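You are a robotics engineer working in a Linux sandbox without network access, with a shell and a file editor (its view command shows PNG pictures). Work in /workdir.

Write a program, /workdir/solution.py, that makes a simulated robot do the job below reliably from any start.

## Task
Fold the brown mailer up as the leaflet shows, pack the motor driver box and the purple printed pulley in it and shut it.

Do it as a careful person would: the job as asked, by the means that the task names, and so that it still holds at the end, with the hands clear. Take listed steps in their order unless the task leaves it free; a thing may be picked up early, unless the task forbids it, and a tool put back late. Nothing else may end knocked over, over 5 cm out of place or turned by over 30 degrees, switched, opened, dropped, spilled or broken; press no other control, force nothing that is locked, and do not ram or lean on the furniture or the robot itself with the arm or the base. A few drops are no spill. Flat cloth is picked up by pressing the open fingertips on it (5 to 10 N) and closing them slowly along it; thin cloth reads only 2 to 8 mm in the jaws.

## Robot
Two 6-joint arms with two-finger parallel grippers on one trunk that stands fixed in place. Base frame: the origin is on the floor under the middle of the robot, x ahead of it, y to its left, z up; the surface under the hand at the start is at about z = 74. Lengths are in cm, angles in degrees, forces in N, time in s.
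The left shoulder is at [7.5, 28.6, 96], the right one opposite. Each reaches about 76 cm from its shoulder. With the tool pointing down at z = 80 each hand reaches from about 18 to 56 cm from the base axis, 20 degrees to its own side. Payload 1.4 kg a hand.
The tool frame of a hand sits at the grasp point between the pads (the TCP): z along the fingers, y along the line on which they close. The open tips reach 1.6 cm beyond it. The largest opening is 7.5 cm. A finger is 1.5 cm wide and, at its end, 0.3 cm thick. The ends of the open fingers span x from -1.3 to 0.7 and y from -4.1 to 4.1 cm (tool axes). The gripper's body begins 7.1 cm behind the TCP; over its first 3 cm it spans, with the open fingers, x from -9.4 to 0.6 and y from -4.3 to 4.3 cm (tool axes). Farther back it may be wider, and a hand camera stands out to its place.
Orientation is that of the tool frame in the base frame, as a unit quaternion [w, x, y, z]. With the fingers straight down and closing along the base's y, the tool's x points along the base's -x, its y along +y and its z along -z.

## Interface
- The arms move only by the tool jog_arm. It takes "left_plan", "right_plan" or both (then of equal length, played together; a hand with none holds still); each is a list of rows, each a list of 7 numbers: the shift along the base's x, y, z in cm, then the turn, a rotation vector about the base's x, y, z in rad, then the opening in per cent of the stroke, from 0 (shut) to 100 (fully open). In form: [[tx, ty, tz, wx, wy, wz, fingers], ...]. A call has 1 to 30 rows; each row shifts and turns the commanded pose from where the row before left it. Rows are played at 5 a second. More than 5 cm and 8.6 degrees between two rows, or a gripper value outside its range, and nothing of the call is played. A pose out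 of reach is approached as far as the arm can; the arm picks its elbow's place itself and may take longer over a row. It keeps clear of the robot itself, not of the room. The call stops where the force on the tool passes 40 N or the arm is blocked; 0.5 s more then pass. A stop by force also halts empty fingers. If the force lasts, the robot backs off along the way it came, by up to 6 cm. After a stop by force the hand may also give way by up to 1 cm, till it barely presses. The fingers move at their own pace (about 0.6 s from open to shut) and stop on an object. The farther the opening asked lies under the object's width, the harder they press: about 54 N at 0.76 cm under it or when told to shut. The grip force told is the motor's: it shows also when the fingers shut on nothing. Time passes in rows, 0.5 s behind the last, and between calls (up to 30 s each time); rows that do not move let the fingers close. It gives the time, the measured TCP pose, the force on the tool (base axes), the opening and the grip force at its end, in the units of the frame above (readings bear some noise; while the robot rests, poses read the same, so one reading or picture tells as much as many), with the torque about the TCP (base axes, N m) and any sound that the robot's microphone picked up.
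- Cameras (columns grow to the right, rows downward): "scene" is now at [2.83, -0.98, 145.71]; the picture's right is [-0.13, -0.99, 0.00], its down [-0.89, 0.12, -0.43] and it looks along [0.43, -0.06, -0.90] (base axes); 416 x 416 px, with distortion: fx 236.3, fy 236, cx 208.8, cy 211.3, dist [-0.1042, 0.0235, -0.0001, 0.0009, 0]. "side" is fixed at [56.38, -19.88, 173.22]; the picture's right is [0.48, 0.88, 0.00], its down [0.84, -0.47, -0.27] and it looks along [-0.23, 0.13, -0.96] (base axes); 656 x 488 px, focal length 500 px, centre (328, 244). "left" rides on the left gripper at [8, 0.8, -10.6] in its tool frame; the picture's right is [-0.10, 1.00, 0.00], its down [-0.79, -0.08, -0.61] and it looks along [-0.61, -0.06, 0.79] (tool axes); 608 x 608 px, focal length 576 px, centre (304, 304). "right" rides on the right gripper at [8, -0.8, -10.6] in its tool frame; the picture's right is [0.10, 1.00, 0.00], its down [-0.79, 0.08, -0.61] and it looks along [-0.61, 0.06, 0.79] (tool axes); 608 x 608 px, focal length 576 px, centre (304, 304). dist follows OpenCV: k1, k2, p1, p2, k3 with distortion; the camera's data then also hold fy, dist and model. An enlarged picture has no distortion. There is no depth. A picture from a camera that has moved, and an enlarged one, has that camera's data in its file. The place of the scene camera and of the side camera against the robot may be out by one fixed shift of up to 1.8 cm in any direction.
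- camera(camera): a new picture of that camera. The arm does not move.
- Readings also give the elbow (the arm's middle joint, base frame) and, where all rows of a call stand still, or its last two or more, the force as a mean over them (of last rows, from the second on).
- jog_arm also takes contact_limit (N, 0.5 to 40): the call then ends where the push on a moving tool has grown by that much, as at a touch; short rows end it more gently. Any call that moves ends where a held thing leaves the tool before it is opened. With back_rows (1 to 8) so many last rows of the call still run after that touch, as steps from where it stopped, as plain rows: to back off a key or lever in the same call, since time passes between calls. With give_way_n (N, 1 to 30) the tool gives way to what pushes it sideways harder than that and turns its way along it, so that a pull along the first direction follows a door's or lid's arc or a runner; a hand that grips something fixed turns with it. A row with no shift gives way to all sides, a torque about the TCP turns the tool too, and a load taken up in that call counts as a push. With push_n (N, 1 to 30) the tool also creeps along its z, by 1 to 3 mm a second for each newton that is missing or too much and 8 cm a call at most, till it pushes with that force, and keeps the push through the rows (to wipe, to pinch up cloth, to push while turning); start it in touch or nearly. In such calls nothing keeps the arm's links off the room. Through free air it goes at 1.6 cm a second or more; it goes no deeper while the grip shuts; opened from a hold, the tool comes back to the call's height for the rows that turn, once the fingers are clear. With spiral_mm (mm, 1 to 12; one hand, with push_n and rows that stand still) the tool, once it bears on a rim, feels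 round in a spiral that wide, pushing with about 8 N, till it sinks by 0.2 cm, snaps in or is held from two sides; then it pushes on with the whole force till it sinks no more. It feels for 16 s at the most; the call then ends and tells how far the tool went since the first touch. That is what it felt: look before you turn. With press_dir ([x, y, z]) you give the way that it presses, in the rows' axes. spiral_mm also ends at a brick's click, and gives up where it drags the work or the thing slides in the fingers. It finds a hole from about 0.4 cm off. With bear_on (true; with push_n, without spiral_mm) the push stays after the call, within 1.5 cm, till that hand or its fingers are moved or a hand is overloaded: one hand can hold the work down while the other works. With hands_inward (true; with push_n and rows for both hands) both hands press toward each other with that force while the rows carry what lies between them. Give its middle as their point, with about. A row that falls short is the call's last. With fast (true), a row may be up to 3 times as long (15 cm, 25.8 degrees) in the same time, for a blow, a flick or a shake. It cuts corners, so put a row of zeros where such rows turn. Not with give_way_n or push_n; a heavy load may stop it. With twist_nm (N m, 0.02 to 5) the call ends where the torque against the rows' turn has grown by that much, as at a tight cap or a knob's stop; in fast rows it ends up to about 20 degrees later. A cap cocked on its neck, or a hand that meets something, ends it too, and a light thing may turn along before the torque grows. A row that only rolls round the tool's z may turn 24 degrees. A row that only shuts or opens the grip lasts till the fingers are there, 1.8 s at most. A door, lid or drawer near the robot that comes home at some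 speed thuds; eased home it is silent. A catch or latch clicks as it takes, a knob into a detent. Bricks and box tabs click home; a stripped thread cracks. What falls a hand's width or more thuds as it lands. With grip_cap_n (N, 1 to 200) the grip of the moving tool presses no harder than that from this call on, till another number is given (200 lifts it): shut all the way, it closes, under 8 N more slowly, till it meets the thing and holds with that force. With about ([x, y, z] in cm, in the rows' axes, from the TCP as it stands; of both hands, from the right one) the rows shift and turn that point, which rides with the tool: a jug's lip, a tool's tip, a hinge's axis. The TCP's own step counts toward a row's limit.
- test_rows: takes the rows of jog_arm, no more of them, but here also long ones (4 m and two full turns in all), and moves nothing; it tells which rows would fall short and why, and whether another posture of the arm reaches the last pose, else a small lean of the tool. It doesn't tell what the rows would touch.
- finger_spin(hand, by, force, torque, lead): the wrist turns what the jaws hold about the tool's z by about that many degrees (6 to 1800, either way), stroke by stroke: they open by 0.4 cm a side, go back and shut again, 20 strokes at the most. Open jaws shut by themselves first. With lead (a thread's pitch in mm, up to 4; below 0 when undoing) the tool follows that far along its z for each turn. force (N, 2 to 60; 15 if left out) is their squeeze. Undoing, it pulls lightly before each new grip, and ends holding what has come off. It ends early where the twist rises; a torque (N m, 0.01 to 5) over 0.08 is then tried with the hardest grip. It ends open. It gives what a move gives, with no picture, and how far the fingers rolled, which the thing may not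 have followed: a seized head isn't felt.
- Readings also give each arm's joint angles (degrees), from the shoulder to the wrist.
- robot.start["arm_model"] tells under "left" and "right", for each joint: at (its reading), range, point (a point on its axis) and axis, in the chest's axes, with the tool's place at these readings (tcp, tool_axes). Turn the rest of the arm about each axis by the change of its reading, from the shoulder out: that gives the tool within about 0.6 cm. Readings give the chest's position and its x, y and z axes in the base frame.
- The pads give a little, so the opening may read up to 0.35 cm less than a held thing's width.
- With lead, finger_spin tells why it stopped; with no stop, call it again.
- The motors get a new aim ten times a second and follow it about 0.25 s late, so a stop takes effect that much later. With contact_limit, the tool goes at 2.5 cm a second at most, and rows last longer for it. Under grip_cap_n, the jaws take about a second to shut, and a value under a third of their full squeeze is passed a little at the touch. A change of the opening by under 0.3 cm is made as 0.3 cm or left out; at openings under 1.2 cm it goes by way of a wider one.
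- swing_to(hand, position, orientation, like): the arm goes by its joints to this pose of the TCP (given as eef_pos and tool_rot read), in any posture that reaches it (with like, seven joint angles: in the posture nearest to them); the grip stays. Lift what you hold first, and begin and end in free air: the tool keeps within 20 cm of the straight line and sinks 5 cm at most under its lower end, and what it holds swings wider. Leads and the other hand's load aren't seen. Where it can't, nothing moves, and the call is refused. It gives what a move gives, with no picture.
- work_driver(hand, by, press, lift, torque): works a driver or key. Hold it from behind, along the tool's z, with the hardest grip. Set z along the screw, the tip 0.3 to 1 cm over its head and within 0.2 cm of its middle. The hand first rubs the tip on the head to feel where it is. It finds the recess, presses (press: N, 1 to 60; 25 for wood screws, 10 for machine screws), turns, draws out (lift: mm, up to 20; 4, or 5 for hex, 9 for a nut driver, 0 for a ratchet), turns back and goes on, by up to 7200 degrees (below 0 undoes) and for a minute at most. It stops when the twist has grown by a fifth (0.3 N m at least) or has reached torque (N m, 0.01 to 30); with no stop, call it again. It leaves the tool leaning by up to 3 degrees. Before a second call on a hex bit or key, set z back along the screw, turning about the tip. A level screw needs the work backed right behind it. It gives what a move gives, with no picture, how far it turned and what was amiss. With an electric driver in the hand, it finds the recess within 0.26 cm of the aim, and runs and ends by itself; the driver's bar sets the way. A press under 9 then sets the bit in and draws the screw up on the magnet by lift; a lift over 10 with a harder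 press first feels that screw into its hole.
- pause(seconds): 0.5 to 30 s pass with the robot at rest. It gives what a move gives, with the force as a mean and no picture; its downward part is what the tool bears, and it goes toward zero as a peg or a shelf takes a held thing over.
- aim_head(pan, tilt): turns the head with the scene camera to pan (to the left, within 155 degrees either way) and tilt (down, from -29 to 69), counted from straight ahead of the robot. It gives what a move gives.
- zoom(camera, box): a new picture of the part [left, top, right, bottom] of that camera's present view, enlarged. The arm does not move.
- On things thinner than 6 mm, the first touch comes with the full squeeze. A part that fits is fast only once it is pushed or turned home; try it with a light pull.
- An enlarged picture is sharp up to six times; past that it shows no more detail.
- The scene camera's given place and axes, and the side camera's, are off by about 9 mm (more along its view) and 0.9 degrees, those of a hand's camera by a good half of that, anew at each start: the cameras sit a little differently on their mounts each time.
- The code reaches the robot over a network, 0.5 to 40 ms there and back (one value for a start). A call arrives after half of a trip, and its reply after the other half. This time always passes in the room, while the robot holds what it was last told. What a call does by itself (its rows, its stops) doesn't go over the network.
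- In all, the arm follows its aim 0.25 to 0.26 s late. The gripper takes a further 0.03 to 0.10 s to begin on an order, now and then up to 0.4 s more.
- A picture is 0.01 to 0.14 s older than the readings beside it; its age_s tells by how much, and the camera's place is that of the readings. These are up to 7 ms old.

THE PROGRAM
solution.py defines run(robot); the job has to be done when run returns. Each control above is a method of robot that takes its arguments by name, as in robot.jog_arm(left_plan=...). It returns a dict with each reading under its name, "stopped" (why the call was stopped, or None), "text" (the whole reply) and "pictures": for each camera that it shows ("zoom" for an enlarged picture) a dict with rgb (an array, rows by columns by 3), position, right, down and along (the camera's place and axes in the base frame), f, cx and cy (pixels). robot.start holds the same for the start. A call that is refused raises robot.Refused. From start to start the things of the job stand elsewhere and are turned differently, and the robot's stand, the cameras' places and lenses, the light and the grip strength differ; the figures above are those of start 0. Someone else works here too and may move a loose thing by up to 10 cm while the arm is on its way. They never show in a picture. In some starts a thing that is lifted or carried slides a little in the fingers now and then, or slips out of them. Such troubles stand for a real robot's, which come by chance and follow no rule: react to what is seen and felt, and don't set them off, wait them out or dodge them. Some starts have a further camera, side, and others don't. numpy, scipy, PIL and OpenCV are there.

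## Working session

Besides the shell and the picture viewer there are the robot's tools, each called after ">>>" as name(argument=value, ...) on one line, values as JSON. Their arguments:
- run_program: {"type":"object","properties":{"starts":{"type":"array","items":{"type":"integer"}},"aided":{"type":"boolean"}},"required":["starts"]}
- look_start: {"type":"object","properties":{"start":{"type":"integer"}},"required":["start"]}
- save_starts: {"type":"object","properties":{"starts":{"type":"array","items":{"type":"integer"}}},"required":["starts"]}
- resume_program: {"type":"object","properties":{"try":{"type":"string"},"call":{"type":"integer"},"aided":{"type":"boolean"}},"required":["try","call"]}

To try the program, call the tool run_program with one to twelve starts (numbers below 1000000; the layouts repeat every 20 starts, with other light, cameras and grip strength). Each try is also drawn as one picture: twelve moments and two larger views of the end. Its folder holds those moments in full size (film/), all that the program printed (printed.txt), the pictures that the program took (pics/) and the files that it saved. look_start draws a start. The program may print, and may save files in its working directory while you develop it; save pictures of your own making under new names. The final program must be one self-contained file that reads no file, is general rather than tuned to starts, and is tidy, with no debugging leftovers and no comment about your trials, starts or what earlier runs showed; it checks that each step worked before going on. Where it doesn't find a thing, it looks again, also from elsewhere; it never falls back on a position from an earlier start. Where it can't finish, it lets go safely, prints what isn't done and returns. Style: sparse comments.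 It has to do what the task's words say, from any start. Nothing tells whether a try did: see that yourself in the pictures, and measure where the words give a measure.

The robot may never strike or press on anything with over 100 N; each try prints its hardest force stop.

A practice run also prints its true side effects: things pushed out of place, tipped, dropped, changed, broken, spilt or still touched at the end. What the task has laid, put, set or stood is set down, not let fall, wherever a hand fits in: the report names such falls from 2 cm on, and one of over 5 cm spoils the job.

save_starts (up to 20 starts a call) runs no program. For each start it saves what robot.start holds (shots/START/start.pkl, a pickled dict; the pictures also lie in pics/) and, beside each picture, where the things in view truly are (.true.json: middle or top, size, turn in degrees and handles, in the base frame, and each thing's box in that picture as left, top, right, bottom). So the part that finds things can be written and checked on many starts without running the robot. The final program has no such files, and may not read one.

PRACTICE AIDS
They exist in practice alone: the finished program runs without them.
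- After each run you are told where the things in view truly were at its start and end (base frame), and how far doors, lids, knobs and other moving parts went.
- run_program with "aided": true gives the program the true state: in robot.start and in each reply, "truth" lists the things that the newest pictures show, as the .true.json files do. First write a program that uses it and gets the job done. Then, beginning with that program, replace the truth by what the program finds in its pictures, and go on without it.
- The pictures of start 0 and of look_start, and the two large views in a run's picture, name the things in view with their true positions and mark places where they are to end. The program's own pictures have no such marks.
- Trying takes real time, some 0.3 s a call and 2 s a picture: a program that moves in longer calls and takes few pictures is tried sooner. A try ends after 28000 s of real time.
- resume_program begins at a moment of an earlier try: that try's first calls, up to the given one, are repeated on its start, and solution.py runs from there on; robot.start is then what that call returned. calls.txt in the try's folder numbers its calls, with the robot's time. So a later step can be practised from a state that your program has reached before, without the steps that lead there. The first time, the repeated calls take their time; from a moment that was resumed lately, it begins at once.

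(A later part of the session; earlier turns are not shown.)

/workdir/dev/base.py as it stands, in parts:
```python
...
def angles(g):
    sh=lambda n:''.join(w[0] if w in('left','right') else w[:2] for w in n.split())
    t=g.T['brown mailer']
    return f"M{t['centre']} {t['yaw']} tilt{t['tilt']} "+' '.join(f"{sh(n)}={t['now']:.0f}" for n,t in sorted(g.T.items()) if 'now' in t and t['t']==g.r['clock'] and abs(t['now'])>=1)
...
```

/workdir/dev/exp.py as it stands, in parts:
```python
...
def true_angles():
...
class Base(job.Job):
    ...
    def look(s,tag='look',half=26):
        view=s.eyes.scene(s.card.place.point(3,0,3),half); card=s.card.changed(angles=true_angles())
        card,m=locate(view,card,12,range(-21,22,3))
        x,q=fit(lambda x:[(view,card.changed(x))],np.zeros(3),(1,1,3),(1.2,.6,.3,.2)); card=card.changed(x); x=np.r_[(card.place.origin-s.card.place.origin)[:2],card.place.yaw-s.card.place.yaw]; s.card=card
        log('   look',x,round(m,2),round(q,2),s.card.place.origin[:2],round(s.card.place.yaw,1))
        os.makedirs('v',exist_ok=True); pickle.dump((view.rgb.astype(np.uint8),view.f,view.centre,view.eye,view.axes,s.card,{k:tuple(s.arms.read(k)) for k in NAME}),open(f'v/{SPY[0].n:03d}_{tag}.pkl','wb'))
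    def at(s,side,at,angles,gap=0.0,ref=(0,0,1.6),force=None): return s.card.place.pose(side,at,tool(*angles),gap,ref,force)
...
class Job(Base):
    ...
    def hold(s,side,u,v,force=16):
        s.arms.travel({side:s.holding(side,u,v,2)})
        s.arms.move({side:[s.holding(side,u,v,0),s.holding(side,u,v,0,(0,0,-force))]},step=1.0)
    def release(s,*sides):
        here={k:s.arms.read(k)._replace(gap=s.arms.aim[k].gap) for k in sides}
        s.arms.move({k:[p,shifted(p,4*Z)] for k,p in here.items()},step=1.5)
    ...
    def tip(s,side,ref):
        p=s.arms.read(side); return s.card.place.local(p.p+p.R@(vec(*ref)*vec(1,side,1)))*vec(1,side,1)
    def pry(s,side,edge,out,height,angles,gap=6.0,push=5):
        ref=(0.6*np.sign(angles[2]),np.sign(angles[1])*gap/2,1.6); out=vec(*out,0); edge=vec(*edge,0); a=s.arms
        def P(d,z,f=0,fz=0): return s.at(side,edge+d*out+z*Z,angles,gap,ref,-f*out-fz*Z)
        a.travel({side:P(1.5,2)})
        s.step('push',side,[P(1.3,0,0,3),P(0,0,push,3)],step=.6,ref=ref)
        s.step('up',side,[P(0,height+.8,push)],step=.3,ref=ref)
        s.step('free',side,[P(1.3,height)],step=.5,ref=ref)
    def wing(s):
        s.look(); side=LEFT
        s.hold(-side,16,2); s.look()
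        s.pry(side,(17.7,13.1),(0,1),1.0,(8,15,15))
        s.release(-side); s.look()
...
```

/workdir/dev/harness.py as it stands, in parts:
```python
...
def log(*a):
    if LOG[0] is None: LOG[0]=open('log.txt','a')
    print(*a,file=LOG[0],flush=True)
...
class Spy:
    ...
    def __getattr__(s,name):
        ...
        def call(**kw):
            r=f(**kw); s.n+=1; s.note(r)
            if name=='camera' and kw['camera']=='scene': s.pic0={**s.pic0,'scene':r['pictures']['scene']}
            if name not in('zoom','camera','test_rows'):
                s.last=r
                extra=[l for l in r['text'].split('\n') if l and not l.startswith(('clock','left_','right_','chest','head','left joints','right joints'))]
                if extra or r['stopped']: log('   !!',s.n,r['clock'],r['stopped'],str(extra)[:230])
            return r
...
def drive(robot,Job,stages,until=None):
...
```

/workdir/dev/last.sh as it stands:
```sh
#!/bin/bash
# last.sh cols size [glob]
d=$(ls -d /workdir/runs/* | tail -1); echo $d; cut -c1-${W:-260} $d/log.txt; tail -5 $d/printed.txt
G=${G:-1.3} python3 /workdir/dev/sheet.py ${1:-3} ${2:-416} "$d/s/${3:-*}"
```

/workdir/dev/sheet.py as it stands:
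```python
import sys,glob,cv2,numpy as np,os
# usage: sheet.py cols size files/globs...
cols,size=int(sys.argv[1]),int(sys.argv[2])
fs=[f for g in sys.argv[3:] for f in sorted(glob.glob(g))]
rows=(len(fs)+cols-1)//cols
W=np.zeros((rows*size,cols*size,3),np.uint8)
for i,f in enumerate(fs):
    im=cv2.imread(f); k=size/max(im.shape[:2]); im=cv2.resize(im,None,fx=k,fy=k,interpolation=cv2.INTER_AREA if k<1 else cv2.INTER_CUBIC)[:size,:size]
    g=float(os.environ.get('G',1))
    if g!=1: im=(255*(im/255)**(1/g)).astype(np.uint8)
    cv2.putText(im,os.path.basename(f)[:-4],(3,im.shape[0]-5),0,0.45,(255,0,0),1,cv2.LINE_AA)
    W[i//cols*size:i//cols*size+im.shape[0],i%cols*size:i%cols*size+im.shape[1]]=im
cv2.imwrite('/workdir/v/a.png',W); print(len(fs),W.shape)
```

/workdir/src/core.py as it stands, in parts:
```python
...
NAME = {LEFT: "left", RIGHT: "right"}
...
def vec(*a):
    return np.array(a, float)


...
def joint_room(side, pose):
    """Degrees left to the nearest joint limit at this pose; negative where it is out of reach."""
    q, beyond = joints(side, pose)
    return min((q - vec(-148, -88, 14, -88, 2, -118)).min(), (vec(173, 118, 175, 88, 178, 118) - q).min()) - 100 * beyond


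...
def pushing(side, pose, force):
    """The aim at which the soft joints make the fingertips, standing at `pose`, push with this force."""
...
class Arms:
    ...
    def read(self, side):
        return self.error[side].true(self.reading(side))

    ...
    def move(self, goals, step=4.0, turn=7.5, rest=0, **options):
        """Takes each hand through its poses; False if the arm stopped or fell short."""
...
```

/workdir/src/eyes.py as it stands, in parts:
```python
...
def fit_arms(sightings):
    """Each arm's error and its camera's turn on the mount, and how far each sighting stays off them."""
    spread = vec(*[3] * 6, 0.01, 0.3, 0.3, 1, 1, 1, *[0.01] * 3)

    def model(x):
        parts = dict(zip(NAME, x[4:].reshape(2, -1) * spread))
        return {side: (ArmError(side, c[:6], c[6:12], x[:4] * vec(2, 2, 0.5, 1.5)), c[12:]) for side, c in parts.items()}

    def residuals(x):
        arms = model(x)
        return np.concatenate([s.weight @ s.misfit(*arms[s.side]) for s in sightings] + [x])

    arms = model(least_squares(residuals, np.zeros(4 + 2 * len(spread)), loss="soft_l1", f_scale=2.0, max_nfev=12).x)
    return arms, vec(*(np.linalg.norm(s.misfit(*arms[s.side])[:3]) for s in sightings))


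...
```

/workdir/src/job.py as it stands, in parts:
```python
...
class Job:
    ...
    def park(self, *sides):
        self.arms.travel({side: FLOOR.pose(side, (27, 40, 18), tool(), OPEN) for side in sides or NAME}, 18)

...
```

```bash
cd /workdir; dev/last.sh 3 330
```

```text
/workdir/runs/026_start8
nearest checkpoint 0.09999999999999432
resumed after calibrate 53
   look [-0.04 -0.01 -0.02] 0.96 0.99 [34.29  7.7 ] 0.1
   look [-0. -0. -0.] 0.86 0.94 [34.29  7.69] 0.1
      l tip[16.98 12.62 -0.1 ] e[0.38 1.91 0.46] r[ 3. -0.  1.] F[-3.  4.  3.] w6.02 room60
 59 push       M[32.0, 5.8, 74.2] 0 t0 
      l tip[16.74 11.12  1.12] e[-0.71  0.84 -1.23] r[2. 2. 0.] F[-0.  1. -2.] w5.98 room58
 60 up         M[32.0, 5.8, 74.2] 0 t0 
      l tip[17.6  14.06  1.01] e[-0.09 -0.33  0.02] r[-0.  0. -0.] F[-4.  1.  0.] w5.98 room60
 61 free       M[32.0, 5.8, 74.2] 0 t0 
   look [0.02 0.01 0.04] 0.87 0.93 [34.31  7.7 ] 0.1
 64 =wing      M[32.0, 5.8, 74.2] 0 t0 
CK wing call 64 clock 72 real 29
   look [ 0.    0.01 -0.01] 0.7 0.86 [34.31  7.71] 0.1
      l tip[16.57 12.62 -0.04] e[0.42 1.29 0.61] r[ 2. -1.  1.] F[2. 4. 4.] w7.51 room60
 69 push       M[32.0, 5.8, 74.1] -1 t0 
      l tip[17.14 11.36  1.09] e[-0.07 -0.14  0.09] r[ 0. -0.  0.] F[-8. -2.  3.] w7.51 room26
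 70 tilt       M[32.0, 5.8, 74.1] -1 t0 
      l tip[16.5   6.3   0.72] e[-0.28 -0.08 -0.32] r[-0.  0. -0.] F[ 2.  0. -0.] w7.51 room28
 71 lift       M[32.0, 5.8, 74.1] -1 t0 
Traceback (most recent call last):
  File "/workdir/dev/harness.py", line 75, in drive
    getattr(job,st)() if isinstance(st,str) else getattr(job,st[0])(*st[1:])
    ~~~~~~~~~~~~~~~^^
  File "/workdir/dev/exp.py", line 70, in back
    s.step('lift',side,[A(4,12,9),A(4,12,6.5)],ref=ref); assert true_angles()['wing',side]>10
                                                                ^^^^^^^^^^^^^^^^^^^^^^^^^^^^^
AssertionError

 71 error      M[32.0, 5.8, 74.1] -1 t0 Traceback (most recent call last):
  File "/workdir/dev/sheet.py", line 13, in <module>
    cv2.imwrite('/workdir/v/a.png',W); print(len(fs),W.shape)
    ~~~~~~~~~~~^^^^^^^^^^^^^^^^^^^^^^
cv2.error: OpenCV(4.12.0) /io/opencv/modules/imgcodecs/src/loadsave.cpp:1146: error: (-215:Assertion failed) !_img.empty() in function 'imwrite'
```

```bash
cd /workdir; cat > dev/bench.py <<'E'
from exp import *
import exp,itertools
class Job(exp.Job):
    def trial(s,side,name,edge,out,angles,push,speed,height=1.0,gap=7.0):
        ref=(0.6*np.sign(angles[2]),np.sign(angles[1])*gap/2,1.6); out=vec(*out,0); edge=vec(*edge,0); a=s.arms
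        def P(d,z,f=0,fz=0): return s.at(side,edge+d*out+z*Z,angles,gap,ref,-f*out-fz*Z)
        if joint_room(side,P(0,0,push))<3: return
        ang=lambda:sum(true_angles()[n,side] for n in name)
        a.move({side:[P(1.5,1.5)]},step=2)
        a.move({side:[P(1.3,0,0,3),P(0,0,push,3)]},step=.7); t0=s.tip(side,ref)
        a.move({side:[P(0,height+.9,push)]},step=speed); t1=s.tip(side,ref); top=ang()
        a.move({side:[P(1.3,height)]},step=.7); rest=ang()
        log('T',name[0],*angles,push,speed,'top',round(top),'rest',round(rest,1),(t0-edge),(t1-t0))
        a.move({side:[P(1,height+1.5),P(-1.5,height+1.5),P(-1.5,.3,0,4),P(-1.5,1.5)]},step=1.5)
    def bench(s):
        s.look(); side=max(NAME,key=lambda k:joint_room(k,s.at(k,(17.7,13,0),(0,10,0))))
        s.hold(-side,16.5,-1,22); s.look()
        for o,push,speed in itertools.product([(0,15,0),(0,7,0),(8,12,12)],(5,9,13),(.3,1.2)):
            s.trial(side,['wing'],(17.7,13.1),(0,1),o,push,speed)
            if speed>1: s.look()
        s.release(-side); s.park()
STAGES=['calibrate','bench']
E
cat > solution.py <<'E'
import sys; sys.path.insert(0,'/workdir/dev')
import harness, bench as exp
def run(robot): harness.drive(robot,exp.Job,exp.STAGES)
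E
```

```text
(no output)
```

>>> run_program(starts=[0,4,8,10], aided=true)

```text
start 0: the program ran to its end; ended at 268 s after 161 calls; force stops 0; side effects: none; picture: runs/027_start0/film.png
truly, at the start (base frame, cm): brown mailer middle [30.0, -4.5, 74.1], turned -104.0 degrees; motor driver box middle [47.5, 23.6, 74.9], turned 25.0 degrees; brown mailer inside top [30.4, -4.6, 74.3], turned -104.0 degrees; purple printed pulley middle [46.8, -41.5, 74.8], turned -176.0 degrees; brown mailer right back ear middle [35.2, -17.5, 74.1], turned to 0.0 degrees (shut 90.0, open 0.0); brown mailer right lid wing middle [43.6, -18.6, 74.1], turned to 0.0 degrees (shut 90.0, open 0.0); brown mailer right inner wall middle [25.4, -22.7, 74.1], turned to 0.0 degrees (shut 90.0, open 0.0); brown mailer right wall top middle [26.2, -19.6, 74.1], turned to 0.0 degrees (shut 90.0, open 0.0); brown mailer right outer wall middle [27.0, -16.4, 74.1], turned to -0.0 degrees (shut 90.0, open 0.0); brown mailer left front ear middle [24.8, 8.5, 74.1], turned to -0.0 degrees (shut 90.0, open 0.0); brown mailer left outer wall middle [33.0, 7.4, 74.1], turned to -0.0 degrees (shut 90.0, open 0.0); brown mailer left wall top middle [33.8, 10.6, 74.1], turned to 0.0 degrees (shut 90.0, open 0.0); brown mailer front wall middle [21.9, -2.5, 74.1], turned to 0.0 degrees (shut 90.0, open 0.0); brown mailer left inner wall middle [34.6, 13.8, 74.1], turned to 0.0 degrees (shut 90.0, open 0.0); brown mailer left back ear middle [40.7, 4.5, 74.1], turned to 0.0 degrees (shut 90.0, open 0.0); brown mailer lid middle [46.1, -8.5, 74.1], turned to -0.0 degrees (shut 90.0, open 0.0)
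truly, at the end (base frame, cm): brown mailer middle [30.2, -4.5, 74.2], turned -104.0 degrees; motor driver box middle [47.5, 23.6, 74.9], turned 25.0 degrees; brown mailer inside top [30.6, -4.6, 74.3], turned -104.0 degrees; purple printed pulley middle [46.8, -41.5, 74.8], turned -176.0 degrees; brown mailer lid middle [46.2, -8.6, 74.2], turned to 0.0 degrees (shut 90.0, open 0.0); brown mailer right lid wing middle [43.7, -18.6, 74.6], turned to 12.5 degrees (shut 90.0, open 0.0); brown mailer back wall middle [38.3, -6.5, 74.2], turned to -0.0 degrees (shut 90.0, open 0.0); brown mailer tuck flap middle [53.8, -10.5, 74.2], turned to 0.1 degrees (shut 90.0, open 0.0); brown mailer left lid wing middle [48.8, 1.5, 74.2], turned to 0.1 degrees (shut 90.0, open 0.0); brown mailer right back ear middle [35.3, -17.5, 74.2], turned to 0.0 degrees (shut 90.0, open 0.0); brown mailer left back ear middle [40.9, 4.5, 74.2], turned to 0.0 degrees (shut 90.0, open 0.0); brown mailer right outer wall middle [27.1, -16.4, 74.2], turned to 0.0 degrees (shut 90.0, open 0.0); mailer leaflet middle [69.3, -19.2, 87.3], turned -91.0 degrees; brown mailer right wall top middle [26.3, -19.6, 74.2], turned to -0.0 degrees (shut 90.0, open 0.0); brown mailer left outer wall middle [33.2, 7.4, 74.2], turned to 0.0 degrees (shut 90.0, open 0.0); brown mailer right inner wall middle [25.5, -22.7, 74.2], turned to -0.0 degrees (shut 90.0, open 0.0)
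truly, parts that move: brown mailer right back ear turns from 90 (shut) to 0 (open) degrees: 0 at the start, 0 to 0 on the way, 0 at the end; brown mailer right lid wing turns from 90 (shut) to 0 (open) degrees: 0 at the start, 0 to 53.4 on the way, 12.5 at the end; brown mailer right inner wall turns from 90 (shut) to 0 (open) degrees: 0 at the start, 0 to 0 on the way, -0 at the end; brown mailer right wall top turns from 90 (shut) to 0 (open) degrees: 0 at the start, 0 to 0 on the way, -0 at the end; brown mailer right outer wall turns from 90 (shut) to 0 (open) degrees: -0 at the start, -0 to -0 on the way, 0 at the end; brown mailer left front ear turns from 90 (shut) to 0 (open) degrees: -0 at the start, -0 to -0 on the way, -0 at the end; brown mailer left outer wall turns from 90 (shut) to 0 (open) degrees: -0 at the start, -0 to -0 on the way, 0 at the end; brown mailer left wall top turns from 90 (shut) to 0 (open) degrees: 0 at the start, 0 to 0 on the way, -0 at the end

start 4: the program ran to its end; ended at 261 s after 163 calls; force stops 0; side effects: none; picture: runs/027_start4/film.png
truly, at the start (base frame, cm): brown mailer middle [24.8, 11.4, 74.1], turned -95.0 degrees; motor driver box middle [37.4, 36.1, 74.9], turned 121.0 degrees; brown mailer inside top [25.2, 11.4, 74.3], turned -95.0 degrees; purple printed pulley middle [40.3, -22.5, 74.8], turned 138.0 degrees; brown mailer left back ear middle [34.0, 22.0, 74.1], turned to 0.0 degrees (shut 90.0, open 0.0); brown mailer left outer wall middle [25.9, 23.7, 74.1], turned to -0.0 degrees (shut 90.0, open 0.0); brown mailer right wall top middle [23.4, -4.1, 74.1], turned to 0.0 degrees (shut 90.0, open 0.0); brown mailer left wall top middle [26.2, 26.9, 74.1], turned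 to 0.0 degrees (shut 90.0, open 0.0); brown mailer right inner wall middle [23.1, -7.3, 74.1], turned to 0.0 degrees (shut 90.0, open 0.0); brown mailer right outer wall middle [23.7, -0.9, 74.1], turned to -0.0 degrees (shut 90.0, open 0.0); brown mailer right back ear middle [31.9, -0.7, 74.1], turned to 0.0 degrees (shut 90.0, open 0.0); brown mailer left inner wall middle [26.5, 30.1, 74.1], turned to 0.0 degrees (shut 90.0, open 0.0); brown mailer left lid wing middle [42.2, 20.2, 74.1], turned to 0.0 degrees (shut 90.0, open 0.0); brown mailer back wall middle [33.1, 10.6, 74.1], turned to -0.0 degrees (shut 90.0, open 0.0); brown mailer left front ear middle [17.6, 23.5, 74.1], turned to -0.0 degrees (shut 90.0, open 0.0); brown mailer right lid wing middle [40.4, -0.4, 74.1], turned to 0.0 degrees (shut 90.0, open 0.0)
truly, at the end (base frame, cm): brown mailer middle [25.4, 12.5, 74.2], turned -93.0 degrees; motor driver box middle [37.4, 36.1, 74.9], turned 121.0 degrees; brown mailer inside top [25.8, 12.5, 74.3], turned -93.0 degrees; purple printed pulley middle [40.3, -22.5, 74.8], turned 138.0 degrees; brown mailer left inner wall middle [26.5, 31.3, 74.2], turned to -0.0 degrees (shut 90.0, open 0.0); brown mailer left wall top middle [26.3, 28.1, 74.2], turned to -0.0 degrees (shut 90.0, open 0.0); brown mailer left outer wall middle [26.1, 24.8, 74.2], turned to 0.0 degrees (shut 90.0, open 0.0); brown mailer left front ear middle [17.9, 24.3, 74.2], turned to 0.0 degrees (shut 90.0, open 0.0); brown mailer left back ear middle [34.3, 23.3, 74.2], turned to 0.0 degrees (shut 90.0, open 0.0); brown mailer left lid wing middle [42.6, 21.8, 74.2], turned to 0.1 degrees (shut 90.0, open 0.0); teal t-shirt middle [51.9, -42.0, 77.5], its own corners (two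 of the hem, then the upper outer ends) [[43.8, -41.6, 74.2], [51.4, -39.7, 74.1], [53.5, -51.9, 74.1], [45.8, -34.7, 74.3]], the middle of its top edge [61.1, -47.3, 74.2], 17% lying open; napkin middle [49.6, 53.8, 76.2], its own corners [[39.9, 55.8, 75.0], [44.1, 45.5, 74.1], [46.6, 46.9, 74.1], [60.3, 63.3, 74.1]], 23% lying open; brown mailer right inner wall middle [24.3, -6.3, 74.2], turned to -0.0 degrees (shut 90.0, open 0.0); brown mailer front wall middle [17.1, 13.0, 74.2], turned to -0.0 degrees (shut 90.0, open 0.0); brown mailer back wall middle [33.7, 12.0, 74.2], turned to -0.0 degrees (shut 90.0, open 0.0); brown mailer right wall top middle [24.5, -3.1, 74.2], turned to -0.0 degrees (shut 90.0, open 0.0)
truly, parts that move: brown mailer left back ear turns from 90 (shut) to 0 (open) degrees: 0 at the start, 0 to 0 on the way, 0 at the end; brown mailer left outer wall turns from 90 (shut) to 0 (open) degrees: -0 at the start, -0 to -0 on the way, 0 at the end; brown mailer right wall top turns from 90 (shut) to 0 (open) degrees: 0 at the start, 0 to 0 on the way, -0 at the end; brown mailer left wall top turns from 90 (shut) to 0 (open) degrees: 0 at the start, 0 to 0 on the way, -0 at the end; brown mailer right inner wall turns from 90 (shut) to 0 (open) degrees: 0 at the start, 0 to 0 on the way, -0 at the end; brown mailer right outer wall turns from 90 (shut) to 0 (open) degrees: -0 at the start, -0 to -0 on the way, 0 at the end; brown mailer right back ear turns from 90 (shut) to 0 (open) degrees: 0 at the start, 0 to 0.1 on the way, 0.1 at the end; brown mailer left inner wall turns from 90 (shut) to 0 (open) degrees: 0 at the start, 0 to 0 on the way, -0 at the end

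start 8: the program ran to its end; ended at 240 s after 159 calls; force stops 0; side effects: none; picture: runs/027_start8/film.png
truly, at the start (base frame, cm): brown mailer middle [32.0, 5.8, 74.1], turned -90.0 degrees; motor driver box middle [43.2, 34.7, 74.9], turned -47.0 degrees; brown mailer inside top [32.4, 5.8, 74.3], turned -90.0 degrees; purple printed pulley middle [44.1, -18.9, 74.8], turned 173.0 degrees; brown mailer right front ear middle [23.7, -5.5, 74.1], turned to -0.0 degrees (shut 90.0, open 0.0); brown mailer right outer wall middle [31.9, -6.5, 74.1], turned to -0.0 degrees (shut 90.0, open 0.0); brown mailer right wall top middle [31.9, -9.8, 74.1], turned to 0.0 degrees (shut 90.0, open 0.0); brown mailer right inner wall middle [31.9, -13.0, 74.1], turned to 0.0 degrees (shut 90.0, open 0.0); brown mailer front wall middle [23.7, 5.9, 74.1], turned to 0.0 degrees (shut 90.0, open 0.0); brown mailer right back ear middle [40.1, -5.6, 74.1], turned to 0.0 degrees (shut 90.0, open 0.0); brown mailer back wall middle [40.4, 5.7, 74.1], turned to -0.0 degrees (shut 90.0, open 0.0); brown mailer right lid wing middle [48.5, -4.7, 74.1], turned to 0.0 degrees (shut 90.0, open 0.0); brown mailer left front ear middle [23.9, 17.2, 74.1], turned to -0.0 degrees (shut 90.0, open 0.0); brown mailer left outer wall middle [32.1, 18.1, 74.1], turned to -0.0 degrees (shut 90.0, open 0.0); brown mailer lid middle [48.6, 5.7, 74.1], turned to -0.0 degrees (shut 90.0, open 0.0); brown mailer left back ear middle [40.3, 17.1, 74.1], turned to 0.0 degrees (shut 90.0, open 0.0)
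truly, at the end (base frame, cm): brown mailer middle [30.7, 2.4, 74.2], turned -96.0 degrees; motor driver box middle [43.2, 34.7, 74.9], turned -47.0 degrees; brown mailer inside top [31.1, 2.4, 74.3], turned -96.0 degrees; purple printed pulley middle [44.1, -18.9, 74.8], turned 173.0 degrees; brown mailer left inner wall middle [32.6, 21.2, 74.2], turned to 0.0 degrees (shut 90.0, open 0.0); brown mailer left wall top middle [32.2, 18.0, 74.2], turned to 0.0 degrees (shut 90.0, open 0.0); brown mailer left front ear middle [23.7, 14.6, 74.2], turned to 0.0 degrees (shut 90.0, open 0.0); brown mailer left outer wall middle [31.9, 14.7, 74.2], turned to 0.0 degrees (shut 90.0, open 0.0); brown mailer left back ear middle [40.0, 12.9, 74.2], turned to 0.0 degrees (shut 90.0, open 0.0); brown mailer right inner wall middle [28.8, -16.3, 74.2], turned to 0.0 degrees (shut 90.0, open 0.0); brown mailer front wall middle [22.4, 3.3, 74.2], turned to -0.0 degrees (shut 90.0, open 0.0); brown mailer right wall top middle [29.1, -13.1, 74.2], turned to 0.0 degrees (shut 90.0, open 0.0); teal t-shirt middle [56.9, -37.0, 77.5], its own corners (two of the hem, then the upper outer ends) [[48.8, -36.6, 74.2], [56.4, -34.7, 74.1], [58.5, -46.9, 74.1], [50.8, -29.7, 74.3]], the middle of its top edge [66.1, -42.3, 74.2], 17% lying open; brown mailer left lid wing middle [48.2, 10.9, 75.0], turned to 23.4 degrees (shut 90.0, open 0.0); brown mailer right outer wall middle [29.5, -9.8, 74.2], turned to 0.0 degrees (shut 90.0, open 0.0); brown mailer right front ear middle [21.4, -8.0, 74.2], turned to 0.6 degrees (shut 90.0, open 0.0)
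truly, parts that move: brown mailer right front ear turns from 90 (shut) to 0 (open) degrees: -0 at the start, -0 to 0.6 on the way, 0.6 at the end; brown mailer right outer wall turns from 90 (shut) to 0 (open) degrees: -0 at the start, -0 to 0.6 on the way, 0 at the end; brown mailer right wall top turns from 90 (shut) to 0 (open) degrees: 0 at the start, 0 to 0 on the way, 0 at the end; brown mailer right inner wall turns from 90 (shut) to 0 (open) degrees: 0 at the start, 0 to 0 on the way, 0 at the end; brown mailer front wall turns from 90 (shut) to 0 (open) degrees: 0 at the start, 0 to 0 on the way, -0 at the end; brown mailer right back ear turns from 90 (shut) to 0 (open) degrees: 0 at the start, 0 to 0.5 on the way, 0.5 at the end; brown mailer back wall turns from 90 (shut) to 0 (open) degrees: -0 at the start, -0 to -0 on the way, 0 at the end; brown mailer right lid wing turns from 90 (shut) to 0 (open) degrees: 0 at the start, 0 to 0.6 on the way, 0.6 at the end

start 10: the program ran to its end; ended at 248 s after 165 calls; force stops 0; side effects: none; picture: runs/027_start10/film.png
truly, at the start (base frame, cm): brown mailer middle [23.6, -8.5, 74.1], turned -93.0 degrees; motor driver box middle [36.0, 23.1, 74.9], turned -75.0 degrees; brown mailer inside top [24.0, -8.5, 74.3], turned -93.0 degrees; purple printed pulley middle [39.0, -37.5, 74.8], turned -175.0 degrees; brown mailer left outer wall middle [24.1, 3.8, 74.1], turned to -0.0 degrees (shut 90.0, open 0.0); brown mailer left wall top middle [24.3, 7.1, 74.1], turned to 0.0 degrees (shut 90.0, open 0.0); brown mailer left back ear middle [32.3, 2.5, 74.1], turned to 0.0 degrees (shut 90.0, open 0.0); brown mailer right back ear middle [31.3, -20.2, 74.1], turned to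 0.0 degrees (shut 90.0, open 0.0); brown mailer left inner wall middle [24.4, 10.3, 74.1], turned to 0.0 degrees (shut 90.0, open 0.0); brown mailer right lid wing middle [39.7, -19.6, 74.1], turned to 0.0 degrees (shut 90.0, open 0.0); brown mailer right inner wall middle [22.7, -27.2, 74.1], turned to 0.0 degrees (shut 90.0, open 0.0); brown mailer right wall top middle [22.9, -24.0, 74.1], turned to 0.0 degrees (shut 90.0, open 0.0); brown mailer left front ear middle [15.9, 3.3, 74.1], turned to -0.0 degrees (shut 90.0, open 0.0); brown mailer right outer wall middle [23.0, -20.7, 74.1], turned to -0.0 degrees (shut 90.0, open 0.0); brown mailer left lid wing middle [40.6, 1.1, 74.1], turned to 0.0 degrees (shut 90.0, open 0.0); brown mailer back wall middle [31.9, -8.8, 74.1], turned to -0.0 degrees (shut 90.0, open 0.0)
truly, at the end (base frame, cm): brown mailer middle [23.1, -6.2, 74.2], turned -87.0 degrees; motor driver box middle [36.0, 23.1, 74.9], turned -75.0 degrees; brown mailer inside top [23.5, -6.2, 74.3], turned -87.0 degrees; purple printed pulley middle [39.0, -37.5, 74.8], turned -175.0 degrees; brown mailer right inner wall middle [24.0, -25.0, 74.2], turned to -0.0 degrees (shut 90.0, open 0.0); brown mailer right wall top middle [23.9, -21.8, 74.2], turned to -0.0 degrees (shut 90.0, open 0.0); brown mailer right outer wall middle [23.7, -18.5, 74.2], turned to 0.0 degrees (shut 90.0, open 0.0); brown mailer right back ear middle [31.9, -17.2, 74.2], turned to 0.0 degrees (shut 90.0, open 0.0); napkin middle [49.6, 38.8, 76.2], its own corners [[39.9, 40.8, 75.0], [44.1, 30.5, 74.1], [46.6, 31.9, 74.1], [60.3, 48.3, 74.1]], 23% lying open; brown mailer right front ear middle [15.5, -17.9, 74.2], turned to 0.1 degrees (shut 90.0, open 0.0);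 brown mailer right lid wing middle [40.2, -15.5, 75.2], turned to 30.3 degrees (shut 90.0, open 0.0); brown mailer left inner wall middle [22.3, 12.6, 74.2], turned to 0.0 degrees (shut 90.0, open 0.0); teal t-shirt middle [51.9, -57.0, 77.5], its own corners (two of the hem, then the upper outer ends) [[43.8, -56.6, 74.2], [51.4, -54.7, 74.1], [53.5, -66.9, 74.1], [45.8, -49.7, 74.3]], the middle of its top edge [61.1, -62.3, 74.2], 17% lying open; brown mailer back wall middle [31.5, -5.8, 74.2], turned to 0.0 degrees (shut 90.0, open 0.0); brown mailer left wall top middle [22.4, 9.4, 74.2], turned to 0.1 degrees (shut 90.0, open 0.0); brown mailer front wall middle [14.8, -6.6, 74.2], turned to 0.0 degrees (shut 90.0, open 0.0)
truly, parts that move: brown mailer left outer wall turns from 90 (shut) to 0 (open) degrees: -0 at the start, -0 to 0.3 on the way, 0.3 at the end; brown mailer left wall top turns from 90 (shut) to 0 (open) degrees: 0 at the start, 0 to 0.1 on the way, 0.1 at the end; brown mailer left back ear turns from 90 (shut) to 0 (open) degrees: 0 at the start, 0 to 0.5 on the way, 0.5 at the end; brown mailer right back ear turns from 90 (shut) to 0 (open) degrees: 0 at the start, 0 to 0 on the way, 0 at the end; brown mailer left inner wall turns from 90 (shut) to 0 (open) degrees: 0 at the start, 0 to 0 on the way, 0 at the end; brown mailer right lid wing turns from 90 (shut) to 0 (open) degrees: 0 at the start, 0 to 55.6 on the way, 30.3 at the end; brown mailer right inner wall turns from 90 (shut) to 0 (open) degrees: 0 at the start, 0 to 0 on the way, -0 at the end; brown mailer right wall top turns from 90 (shut) to 0 (open) degrees: 0 at the start, 0 to 0 on the way, -0 at the end
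```

```bash
cd /workdir; for d in runs/027_*; do echo $d; grep -E '^(blank|misses|T |Trace|\w*Error|   !!|CK)' $d/log.txt | cut -c1-250; done
```

```text
runs/027_start0
blank [31.92 -6.15 74.  ] -14.35721966808941 0.9361306 0.93573743 [-0.68  0.29 -2.21] [-0.31 -1.11 -0.01]
misses [0.05 0.24 0.19 0.05 0.24 0.24 0.07 0.29 0.19 0.18 0.15 0.1  0.19 0.03 0.08 0.12 0.32 0.13 0.29 0.15 0.18] [ 2.13 -1.53 -0.08  0.15] sag [-0.    0.04  0.12  0.73 -0.19  0.01] [-0.    0.14  0.03  0.7  -0.08 -0.39]
CK calibrate call 55 clock 56 real 62
T wing 0 15 0 5 0.3 top 0 rest 0.2 [-0.32 -0.36 -0.29] [ 0.09 -1.4   1.98]
T wing 0 15 0 5 1.2 top 0 rest 0.3 [-0.38 -0.33 -0.32] [ 0.31 -1.46  2.22]
T wing 0 15 0 9 0.3 top 25 rest 7.2 [-0.21 -0.53 -0.32] [ 0.04 -0.42  2.23]
T wing 0 15 0 9 1.2 top 35 rest 14.1 [-0.37 -0.66 -0.25] [ 0.02 -0.75  2.31]
T wing 0 15 0 13 0.3 top 50 rest 24.4 [-0.37 -0.91  0.05] [ 0.01 -1.73  2.05]
T wing 0 15 0 13 1.2 top 46 rest 21.8 [-0.61 -1.13  0.15] [-0.02 -1.34  1.49]
T wing 0 7 0 5 0.3 top 28 rest 19.2 [-0.61 -0.56 -0.37] [ 0.04 -0.34  1.31]
T wing 0 7 0 5 1.2 top 31 rest 19.1 [-0.66 -0.72 -0.39] [-0.07 -0.36  1.25]
T wing 0 7 0 9 0.3 top 32 rest 19.2 [-0.53 -0.97 -0.16] [-0.05 -0.3   0.88]
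T wing 0 7 0 9 1.2 top 32 rest 19.2 [-0.62 -0.99 -0.07] [-0.07 -0.29  0.93]
T wing 0 7 0 13 0.3 top 36 rest 19.2 [-0.57 -1.38  0.32] [-0.1  -0.33  0.37]
T wing 0 7 0 13 1.2 top 35 rest 19.2 [-0.68 -1.33  0.23] [-0.09 -0.3   0.62]
T wing 8 12 12 5 0.3 top 43 rest 19.4 [-0.76 -0.84 -0.23] [ 0.14 -0.96  1.98]
T wing 8 12 12 5 1.2 top 36 rest 18.0 [-0.87 -0.56 -0.26] [ 0.11 -0.69  1.98]
T wing 8 12 12 9 0.3 top 44 rest 19.6 [-1.   -0.73 -0.16] [ 0.14 -1.19  2.29]
T wing 8 12 12 9 1.2 top 43 rest 19.8 [-0.98 -0.7  -0.18] [ 0.16 -1.1   2.38]
T wing 8 12 12 13 0.3 top 53 rest 25.9 [-1.   -0.89  0.1 ] [-0.05 -1.87  1.93]
T wing 8 12 12 13 1.2 top 52 rest 24.2 [-1.08 -0.94  0.06] [ 0.18 -1.62  2.17]
   !! 160 267.2 None ["left hand out of reach, approached as far as the arm can: row 3 (row 3: the arm can't take that pose from this posture; short by 1.7 cm and 0.0 degrees)"]
CK bench call 161 clock 268 real 301
runs/027_start10
blank [23.26 -9.31 74.  ] -2.8474827330805117 0.8181641 0.766578 [-0.23 -0.92 -1.67] [ 0.39 -0.66  0.64]
   !! 21 17.2 None ["left hand out of reach, approached as far as the arm can: row 2 (row 2: the arm would meet the robot's body; short by 1.6 cm and 7.0 degrees)"]
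   !! 38 35.3 None ["right hand out of reach, approached as far as the arm can: row 1 (row 1: the arm would meet the robot's body; short by 0.4 cm and 3.0 degrees)"]
   !! 46 41.4 None ["right hand out of reach, approached as far as the arm can: row 1 (row 1: the arm would meet the robot's body; short by 1.2 cm and 5.0 degrees)"]
misses [0.22 0.09 0.17 0.22 0.15 0.14 0.19 0.14 0.25 0.26 0.41 0.08 0.13 1.81 0.2  0.04 0.1  0.17 0.49 0.15 0.13 0.1  0.13] [ 0.16 -1.31 -0.03 -1.66] sag [ 0.    0.06  0.15  0.65 -0.84  0.32] [ 0.    0.14  0.21  0.58  0.09 -0.05]
CK calibrate call 59 clock 58 real 66
T wing 0 15 0 5 0.3 top 0 rest 0.5 [-0.19 -0.38 -0.15] [-0.21 -1.3   1.59]
T wing 0 15 0 5 1.2 top 0 rest 0.0 [-0.41 -0.38 -0.14] [ 0.32 -1.29  2.03]
T wing 0 15 0 9 0.3 top 0 rest 0.0 [-0.29 -0.48 -0.15] [-0.1  -1.51  1.94]
T wing 0 15 0 9 1.2 top 2 rest 1.6 [-0.51 -0.55 -0.16] [ 0.17 -1.74  2.4 ]
T wing 0 15 0 13 0.3 top 27 rest 8.8 [-0.27 -0.63 -0.09] [ 0.01 -0.42  2.15]
T wing 0 15 0 13 1.2 top 51 rest 24.2 [-0.31 -0.77 -0.11] [ 0.07 -1.85  2.42]
T wing 0 7 0 5 0.3 top 26 rest 17.7 [-0.22 -0.5  -0.23] [ 0.05 -0.32  1.29]
T wing 0 7 0 5 1.2 top 30 rest 17.7 [-0.2  -0.67 -0.23] [-0.03 -0.35  1.1 ]
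T wing 0 7 0 9 0.3 top 30 rest 17.7 [-0.21 -0.96 -0.14] [ 0.   -0.26  0.95]
T wing 0 7 0 9 1.2 top 30 rest 17.8 [-0.05 -0.88 -0.1 ] [-0.03 -0.29  0.97]
   !! 121 175.8 None ['right hand out of reach, approached as far as the arm can: row 1 (row 1: the arm would meet the other arm; short by 0.3 cm and 0.0 degrees)']
T wing 0 7 0 13 0.3 top 20 rest 28.0 [-0.25 -1.1  -0.01] [0.01 0.01 0.  ]
   !! 123 178.5 None ['right hand out of reach, approached as far as the arm can: row 4 (row 4: the arm would meet the other arm; short by 1.2 cm and 0.0 degrees)']
   !! 125 182.0 None ['right hand out of reach, approached as far as the arm can: row 10 (row 10: the arm would meet the other arm; short by 0.7 cm and 1.0 degrees)']
   !! 126 182.8 None ['right hand out of reach, approached as far as the arm can: row 1 (row 1: the arm would meet the other arm; short by 1.1 cm and 2.0 degrees)']
T wing 0 7 0 13 1.2 top 18 rest 16.7 [-0.29 -0.78  1.16] [0.   0.01 0.  ]
   !! 128 185.3 None ['right hand out of reach, approached as far as the arm can: row 4 (row 4: the arm would meet the other arm; short by 1.3 cm and 0.0 degrees)']
   !! 132 190.3 None ['right hand out of reach, approached as far as the arm can: row 3 (row 3: the arm would meet the other arm; short by 0.3 cm and 0.0 degrees)']
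T wing 8 12 12 5 0.3 top 39 rest 44.1 [ 0.55 -2.06  0.71] [0.01 0.   0.  ]
   !! 137 198.9 None ['right hand out of reach, approached as far as the arm can: row 3 (row 3: the arm would meet the other arm; short by 0.7 cm and 0.0 degrees)']
T wing 8 12 12 5 1.2 top 44 rest 43.0 [-0.42 -2.78  0.01] [-0.32  0.12  0.24]
   !! 142 207.1 None ['right hand out of reach, approached as far as the arm can: row 12 (row 12: the arm would meet the other arm; short by 0.7 cm and 1.0 degrees)']
   !! 143 208.0 None ['right hand out of reach, approached as far as the arm can: row 2 (row 2: the arm would meet the other arm; short by 0.3 cm and 0.0 degrees)']
T wing 8 12 12 9 0.3 top 54 rest 44.0 [ 0.42 -3.2   1.5 ] [ 0.   -0.01 -0.01]
   !! 147 216.2 None ['right hand out of reach, approached as far as the arm can: row 12 (row 12: the arm would meet the other arm; short by 0.7 cm and 1.0 degrees)']
   !! 148 217.0 None ['right hand out of reach, approached as far as the arm can: row 1 (row 1: the arm would meet the other arm; short by 1.2 cm and 1.0 degrees)']
T wing 8 12 12 9 1.2 top 44 rest 41.4 [-0.65 -2.79 -0.08] [0. 0. 0.]
   !! 153 225.3 None ['right hand out of reach, approached as far as the arm can: row 12 (row 12: the arm would meet the other arm; short by 0.7 cm and 1.0 degrees)']
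   !! 154 226.4 None ['right hand out of reach, approached as far as the arm can: row 3 (row 3: the arm would meet the other arm; short by 0.4 cm and 0.0 degrees)']
T wing 8 12 12 13 0.3 top 45 rest 42.5 [-0.68 -2.99 -0.07] [-0.01 -0.01  0.01]
   !! 158 234.5 None ['right hand out of reach, approached as far as the arm can: row 12 (row 12: the arm would meet the other arm; short by 0.6 cm and 1.0 degrees)']
   !! 159 235.2 None ['right hand out of reach, approached as far as the arm can: row 1 (row 1: the arm would meet the other arm; short by 1.2 cm and 1.0 degrees)']
T wing 8 12 12 13 1.2 top 45 rest 41.6 [-0.71 -2.91  0.14] [-0.01 -0.   -0.  ]
CK bench call 165 clock 248 real 295
runs/027_start4
blank [26.22 11.54 74.  ] -4.932568168077049 0.8264917 0.7857709 [ 0.04  0.39 -3.38] [ 0.24 -1.08  0.22]
   !! 21 16.4 None ["left hand out of reach, approached as far as the arm can: row 4 (row 4: the arm would meet the robot's body; short by 1.6 cm and 7.0 degrees)"]
   !! 33 27.2 None ['left hand out of reach, approached as far as the arm can: row 2 (row 2: joint 4 at its end (1 is at the shoulder); short by 1.6 cm and 0.0 degrees)']
   !! 46 40.5 None ["right hand out of reach, approached as far as the arm can: row 3 (row 3: the arm would meet the robot's body; short by 1.6 cm and 7.0 degrees)"]
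misses [0.15 0.12 0.14 0.21 0.12 0.14 0.15 0.21 0.09 0.24 0.09 0.13 0.13 0.17 0.15 0.14 0.05 0.16 0.17 0.23 0.22 0.34] [ 1.15 -0.1  -0.04  0.09] sag [-0.    0.04  0.19  0.53 -0.19 -0.4 ] [-0.    0.04  0.11  0.7  -0.93  0.02]
CK calibrate call 57 clock 55 real 63
T wing 0 15 0 5 0.3 top 0 rest 0.4 [-0.33 -0.39 -0.15] [ 0.15 -1.48  2.31]
T wing 0 15 0 5 1.2 top 0 rest 0.0 [-0.43 -0.38 -0.23] [ 0.25 -1.57  2.54]
T wing 0 15 0 9 0.3 top 0 rest 0.1 [-0.61 -0.53 -0.04] [ 0.03 -1.45  1.86]
T wing 0 15 0 9 1.2 top 3 rest 3.1 [-0.41 -0.55 -0.1 ] [ 0.17 -1.95  2.71]
T wing 0 15 0 13 0.3 top 54 rest 26.0 [-0.41 -0.57 -0.11] [ 0.13 -1.89  3.36]
T wing 0 15 0 13 1.2 top 45 rest 21.0 [-0.49 -2.49  0.91] [-0.12 -0.    0.35]
T wing 0 7 0 5 0.3 top 31 rest 20.8 [-0.21 -0.54 -0.19] [ 0.04 -0.48  1.42]
T wing 0 7 0 5 1.2 top 34 rest 20.8 [-0.17 -0.83 -0.1 ] [-0.09 -0.39  1.19]
T wing 0 7 0 9 0.3 top 35 rest 20.8 [-0.29 -1.15  0.39] [-0.   -0.2   0.69]
T wing 0 7 0 9 1.2 top 37 rest 20.8 [-0.44 -1.16  0.18] [-0.16 -0.41  0.82]
   !! 119 182.3 None ['right hand out of reach, approached as far as the arm can: row 10 (row 10: the arm would meet the other arm; short by 0.3 cm and 0.0 degrees)']
T wing 0 7 0 13 0.3 top 35 rest 34.7 [-0.18 -1.58  0.8 ] [-0.02 -0.02  0.1 ]
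   !! 121 185.2 None ['right hand out of reach, approached as far as the arm can: row 4 (row 4: the arm would meet the other arm; short by 0.5 cm and 0.0 degrees)']
   !! 123 188.7 None ['right hand out of reach, approached as far as the arm can: row 10 (row 10: the arm would meet the other arm; short by 0.6 cm and 1.0 degrees)']
   !! 124 189.4 None ['right hand out of reach, approached as far as the arm can: row 1 (row 1: the arm would meet the other arm; short by 1.1 cm and 2.0 degrees)']
T wing 0 7 0 13 1.2 top 27 rest 28.6 [-0.37 -1.03  1.52] [ 0.01 -0.    0.01]
   !! 126 192.1 None ['right hand out of reach, approached as far as the arm can: row 4 (row 4: the arm would meet the other arm; short by 0.6 cm and 0.0 degrees)']
   !! 130 197.5 None ['right hand out of reach, approached as far as the arm can: row 4 (row 4: the arm would meet the other arm; short by 0.3 cm and 0.0 degrees)']
T wing 8 12 12 5 0.3 top 14 rest 14.0 [ 1.27 -3.99  1.62] [-0.04 -0.01  0.08]
T wing 8 12 12 5 1.2 top 14 rest 14.0 [-0.44 -3.67  1.27] [-0.13 -0.06  0.56]
   !! 140 216.4 None ['right hand out of reach, approached as far as the arm can: row 14 (row 14: the arm would meet the other arm; short by 0.6 cm and 1.0 degrees)']
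   !! 141 218.5 None ['right hand out of reach, approached as far as the arm can: row 8 (row 8: the arm would meet the other arm; short by 0.3 cm and 0.0 degrees)']
T wing 8 12 12 9 0.3 top 14 rest 14.0 [-0.02 -4.45  1.37] [ 0.01 -0.01  0.03]
   !! 145 227.7 None ['right hand out of reach, approached as far as the arm can: row 14 (row 14: the arm would meet the other arm; short by 0.6 cm and 1.0 degrees)']
   !! 146 228.5 None ['right hand out of reach, approached as far as the arm can: row 1 (row 1: the arm would meet the other arm; short by 0.5 cm and 0.0 degrees)']
T wing 8 12 12 9 1.2 top 14 rest 14.0 [-0.25 -4.59  1.24] [-0.06 -0.01  0.03]
   !! 151 237.9 None ['right hand out of reach, approached as far as the arm can: row 14 (row 14: the arm would meet the other arm; short by 0.6 cm and 1.0 degrees)']
   !! 152 238.9 None ['right hand out of reach, approached as far as the arm can: row 2 (row 2: the arm would meet the other arm; short by 0.3 cm and 0.0 degrees)']
T wing 8 12 12 13 0.3 top 14 rest 14.0 [-0.59 -4.07  1.25] [0. 0. 0.]
   !! 156 247.9 None ['right hand out of reach, approached as far as the arm can: row 14 (row 14: the arm would meet the other arm; short by 0.6 cm and 1.0 degrees)']
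   !! 157 248.7 None ['right hand out of reach, approached as far as the arm can: row 1 (row 1: the arm would meet the other arm; short by 0.9 cm and 1.0 degrees)']
T wing 8 12 12 13 1.2 top 14 rest 14.0 [-0.46 -4.25  1.2 ] [-0.02 -0.   -0.01]
CK bench call 163 clock 261 real 298
runs/027_start8
blank [34.34  7.7  74.  ] 0.1163291736333402 0.947007 0.99952203 [-0.52  0.4   0.16] [-0.3  -0.28 -0.07]
misses [0.14 0.08 0.15 0.2  0.11 0.31 0.14 0.3  0.14 0.34 0.24 0.09 2.92 0.14 0.2  0.11 0.19 0.21 0.1  0.17 0.18] [1.48 3.24 0.05 2.7 ] sag [-0.    0.06  0.33  0.46  0.4  -0.06] [-0.   -0.01  0.11  0.63  0.29 -0.12]
CK calibrate call 53 clock 52 real 60
T wing 0 15 0 5 0.3 top 0 rest 0.0 [-0.33 -0.51 -0.23] [-0.18 -1.36  1.5 ]
T wing 0 15 0 5 1.2 top 0 rest 0.0 [-0.43 -0.47 -0.2 ] [-0.17 -1.08  1.31]
T wing 0 15 0 9 0.3 top 18 rest 3.1 [-0.47 -0.63 -0.15] [ 0.07 -0.23  1.56]
T wing 0 15 0 9 1.2 top 23 rest 7.1 [-0.59 -0.69 -0.2 ] [ 0.11 -0.33  1.8 ]
   !! 82 111.2 None ['left hand out of reach, approached as far as the arm can: row 6 (row 6: the arm would meet the other arm; short by 0.3 cm and 0.0 degrees)']
T wing 0 15 0 13 0.3 top 5 rest 11.2 [-0.38 -0.89 -0.13] [ 0.    0.01 -0.02]
   !! 84 113.9 None ['left hand out of reach, approached as far as the arm can: row 4 (row 4: the arm would meet the other arm; short by 0.7 cm and 0.0 degrees)']
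   !! 86 117.3 None ['left hand out of reach, approached as far as the arm can: row 10 (row 10: the arm would meet the other arm; short by 0.4 cm and 1.0 degrees)']
   !! 87 118.0 None ['left hand out of reach, approached as far as the arm can: row 1 (row 1: the arm would meet the other arm; short by 1.0 cm and 1.0 degrees)']
T wing 0 15 0 13 1.2 top 42 rest 40.0 [-0.41 -3.06 -0.2 ] [0.01 0.01 0.01]
   !! 92 125.6 None ['left hand out of reach, approached as far as the arm can: row 9 (row 9: the arm would meet the other arm; short by 0.3 cm and 0.0 degrees)']
T wing 0 7 0 5 0.3 top 41 rest 40.2 [-0.79 -2.43 -0.21] [ 0.01 -0.05  0.02]
T wing 0 7 0 5 1.2 top 40 rest 39.4 [-0.94 -1.98 -0.24] [ 0.1  -0.39  0.13]
   !! 103 144.9 None ['left hand out of reach, approached as far as the arm can: row 11 (row 11: the arm would meet the other arm; short by 0.3 cm and 0.0 degrees)']
   !! 104 146.2 None ['left hand out of reach, approached as far as the arm can: row 4 (row 4: the arm would meet the other arm; short by 0.3 cm and 0.0 degrees)']
T wing 0 7 0 9 0.3 top 32 rest 31.8 [-0.92 -1.81 -0.2 ] [0.01 0.   0.01]
   !! 106 150.1 None ['left hand out of reach, approached as far as the arm can: row 9 (row 9: the arm would meet the other arm; short by 1.4 cm and 1.0 degrees)']
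   !! 108 154.2 None ['left hand out of reach, approached as far as the arm can: row 12 (row 12: the arm would meet the other arm; short by 0.6 cm and 1.0 degrees)']
   !! 109 154.9 None ['left hand out of reach, approached as far as the arm can: row 1 (row 1: the arm would meet the other arm; short by 1.1 cm and 1.0 degrees)']
T wing 0 7 0 9 1.2 top 37 rest 36.8 [-0.75 -2.14 -0.23] [0. 0. 0.]
   !! 114 162.7 None ['left hand out of reach, approached as far as the arm can: row 11 (row 11: the arm would meet the other arm; short by 0.7 cm and 1.0 degrees)']
   !! 115 163.6 None ['left hand out of reach, approached as far as the arm can: row 2 (row 2: the arm would meet the other arm; short by 0.3 cm and 0.0 degrees)']
T wing 0 7 0 13 0.3 top 38 rest 37.6 [-0.61 -2.25 -0.23] [ 0.01  0.   -0.  ]
   !! 117 167.8 None ['left hand out of reach, approached as far as the arm can: row 9 (row 9: the arm would meet the other arm; short by 0.6 cm and 0.0 degrees)']
   !! 119 171.7 None ['left hand out of reach, approached as far as the arm can: row 11 (row 11: the arm would meet the other arm; short by 0.5 cm and 1.0 degrees)']
   !! 120 172.4 None ['left hand out of reach, approached as far as the arm can: row 1 (row 1: the arm would meet the other arm; short by 1.0 cm and 1.0 degrees)']
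T wing 0 7 0 13 1.2 top 38 rest 37.7 [-0.5  -2.19 -0.26] [-0.01  0.02 -0.02]
T wing 8 12 12 5 0.3 top 40 rest 39.0 [-1.46 -2.1  -0.16] [ 0.33 -0.37 -0.01]
T wing 8 12 12 5 1.2 top 41 rest 40.1 [-1.01 -2.48 -0.15] [ 0.11 -0.06 -0.  ]
   !! 136 200.2 None ['left hand out of reach, approached as far as the arm can: row 13 (row 13: the arm would meet the other arm; short by 0.6 cm and 1.0 degrees)']
   !! 137 201.1 None ['left hand out of reach, approached as far as the arm can: row 2 (row 2: the arm would meet the other arm; short by 0.3 cm and 0.0 degrees)']
T wing 8 12 12 9 0.3 top 39 rest 38.5 [-0.73 -2.51 -0.19] [ 0.   -0.01 -0.  ]
   !! 141 208.9 None ['left hand out of reach, approached as far as the arm can: row 11 (row 11: the arm would meet the other arm; short by 0.4 cm and 1.0 degrees)']
   !! 142 209.7 None ['left hand out of reach, approached as far as the arm can: row 1 (row 1: the arm would meet the other arm; short by 1.0 cm and 1.0 degrees)']
T wing 8 12 12 9 1.2 top 40 rest 40.2 [-0.43 -2.66 -0.19] [ 0.   -0.   -0.01]
   !! 147 217.8 None ['left hand out of reach, approached as far as the arm can: row 12 (row 12: the arm would meet the other arm; short by 0.7 cm and 1.0 degrees)']
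   !! 148 218.8 None ['left hand out of reach, approached as far as the arm can: row 2 (row 2: the arm would meet the other arm; short by 0.3 cm and 0.0 degrees)']
T wing 8 12 12 13 0.3 top 40 rest 40.3 [-0.48 -2.7  -0.2 ] [-0.    0.    0.01]
   !! 152 226.5 None ['left hand out of reach, approached as far as the arm can: row 11 (row 11: the arm would meet the other arm; short by 0.5 cm and 1.0 degrees)']
   !! 153 227.2 None ['left hand out of reach, approached as far as the arm can: row 1 (row 1: the arm would meet the other arm; short by 1.2 cm and 2.0 degrees)']
T wing 8 12 12 13 1.2 top 41 rest 41.2 [-0.58 -2.78 -0.19] [-0.02  0.   -0.03]
CK bench call 159 clock 240 real 311
```

```bash
cd /workdir; python3 - <<'E'
s=open('dev/exp.py').read()
s=s.replace("gap=6.0,push=5):","gap=6.0,push=13):")
s=s.replace("[P(0,height+.8,push)],step=.3","[P(0,height,push)],step=.4").replace("[P(1.3,height)]","[P(1.3,height+.3)]")
s=s.replace("s.hold(-side,16,2); s.look()","s.hold(-side,16.5,5,24); s.look()").replace("(0,1),1.0,(8,15,15))","(0,1),1.6,(0,15,0))")
open('dev/exp.py','w').write(s)
s=open('src/eyes.py').read()
s=s.replace("spread = vec(*[3] * 6, 0.01, 0.3, 0.3, 1, 1, 1, *[0.01] * 3)","sag = vec(0.1, 0.1, 0.1, 0.65, 0.65, 0.65)\n    spread = np.r_[[3] * 6, 0.5 * sag, [0.01] * 3]").replace("c[:6], c[6:12], x[:4]","c[:6], sag + c[6:12], x[:4]")
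open('src/eyes.py','w').write(s)
s=open('dev/harness.py').read()
s=s.replace("str(extra)[:230])","str(extra)[:230].replace('hand out of reach, approached as far as the arm can','OOR'))")
open('dev/harness.py','w').write(s)
E
sed -i 's/bench as exp/exp/' solution.py
```

```text
(no output)
```

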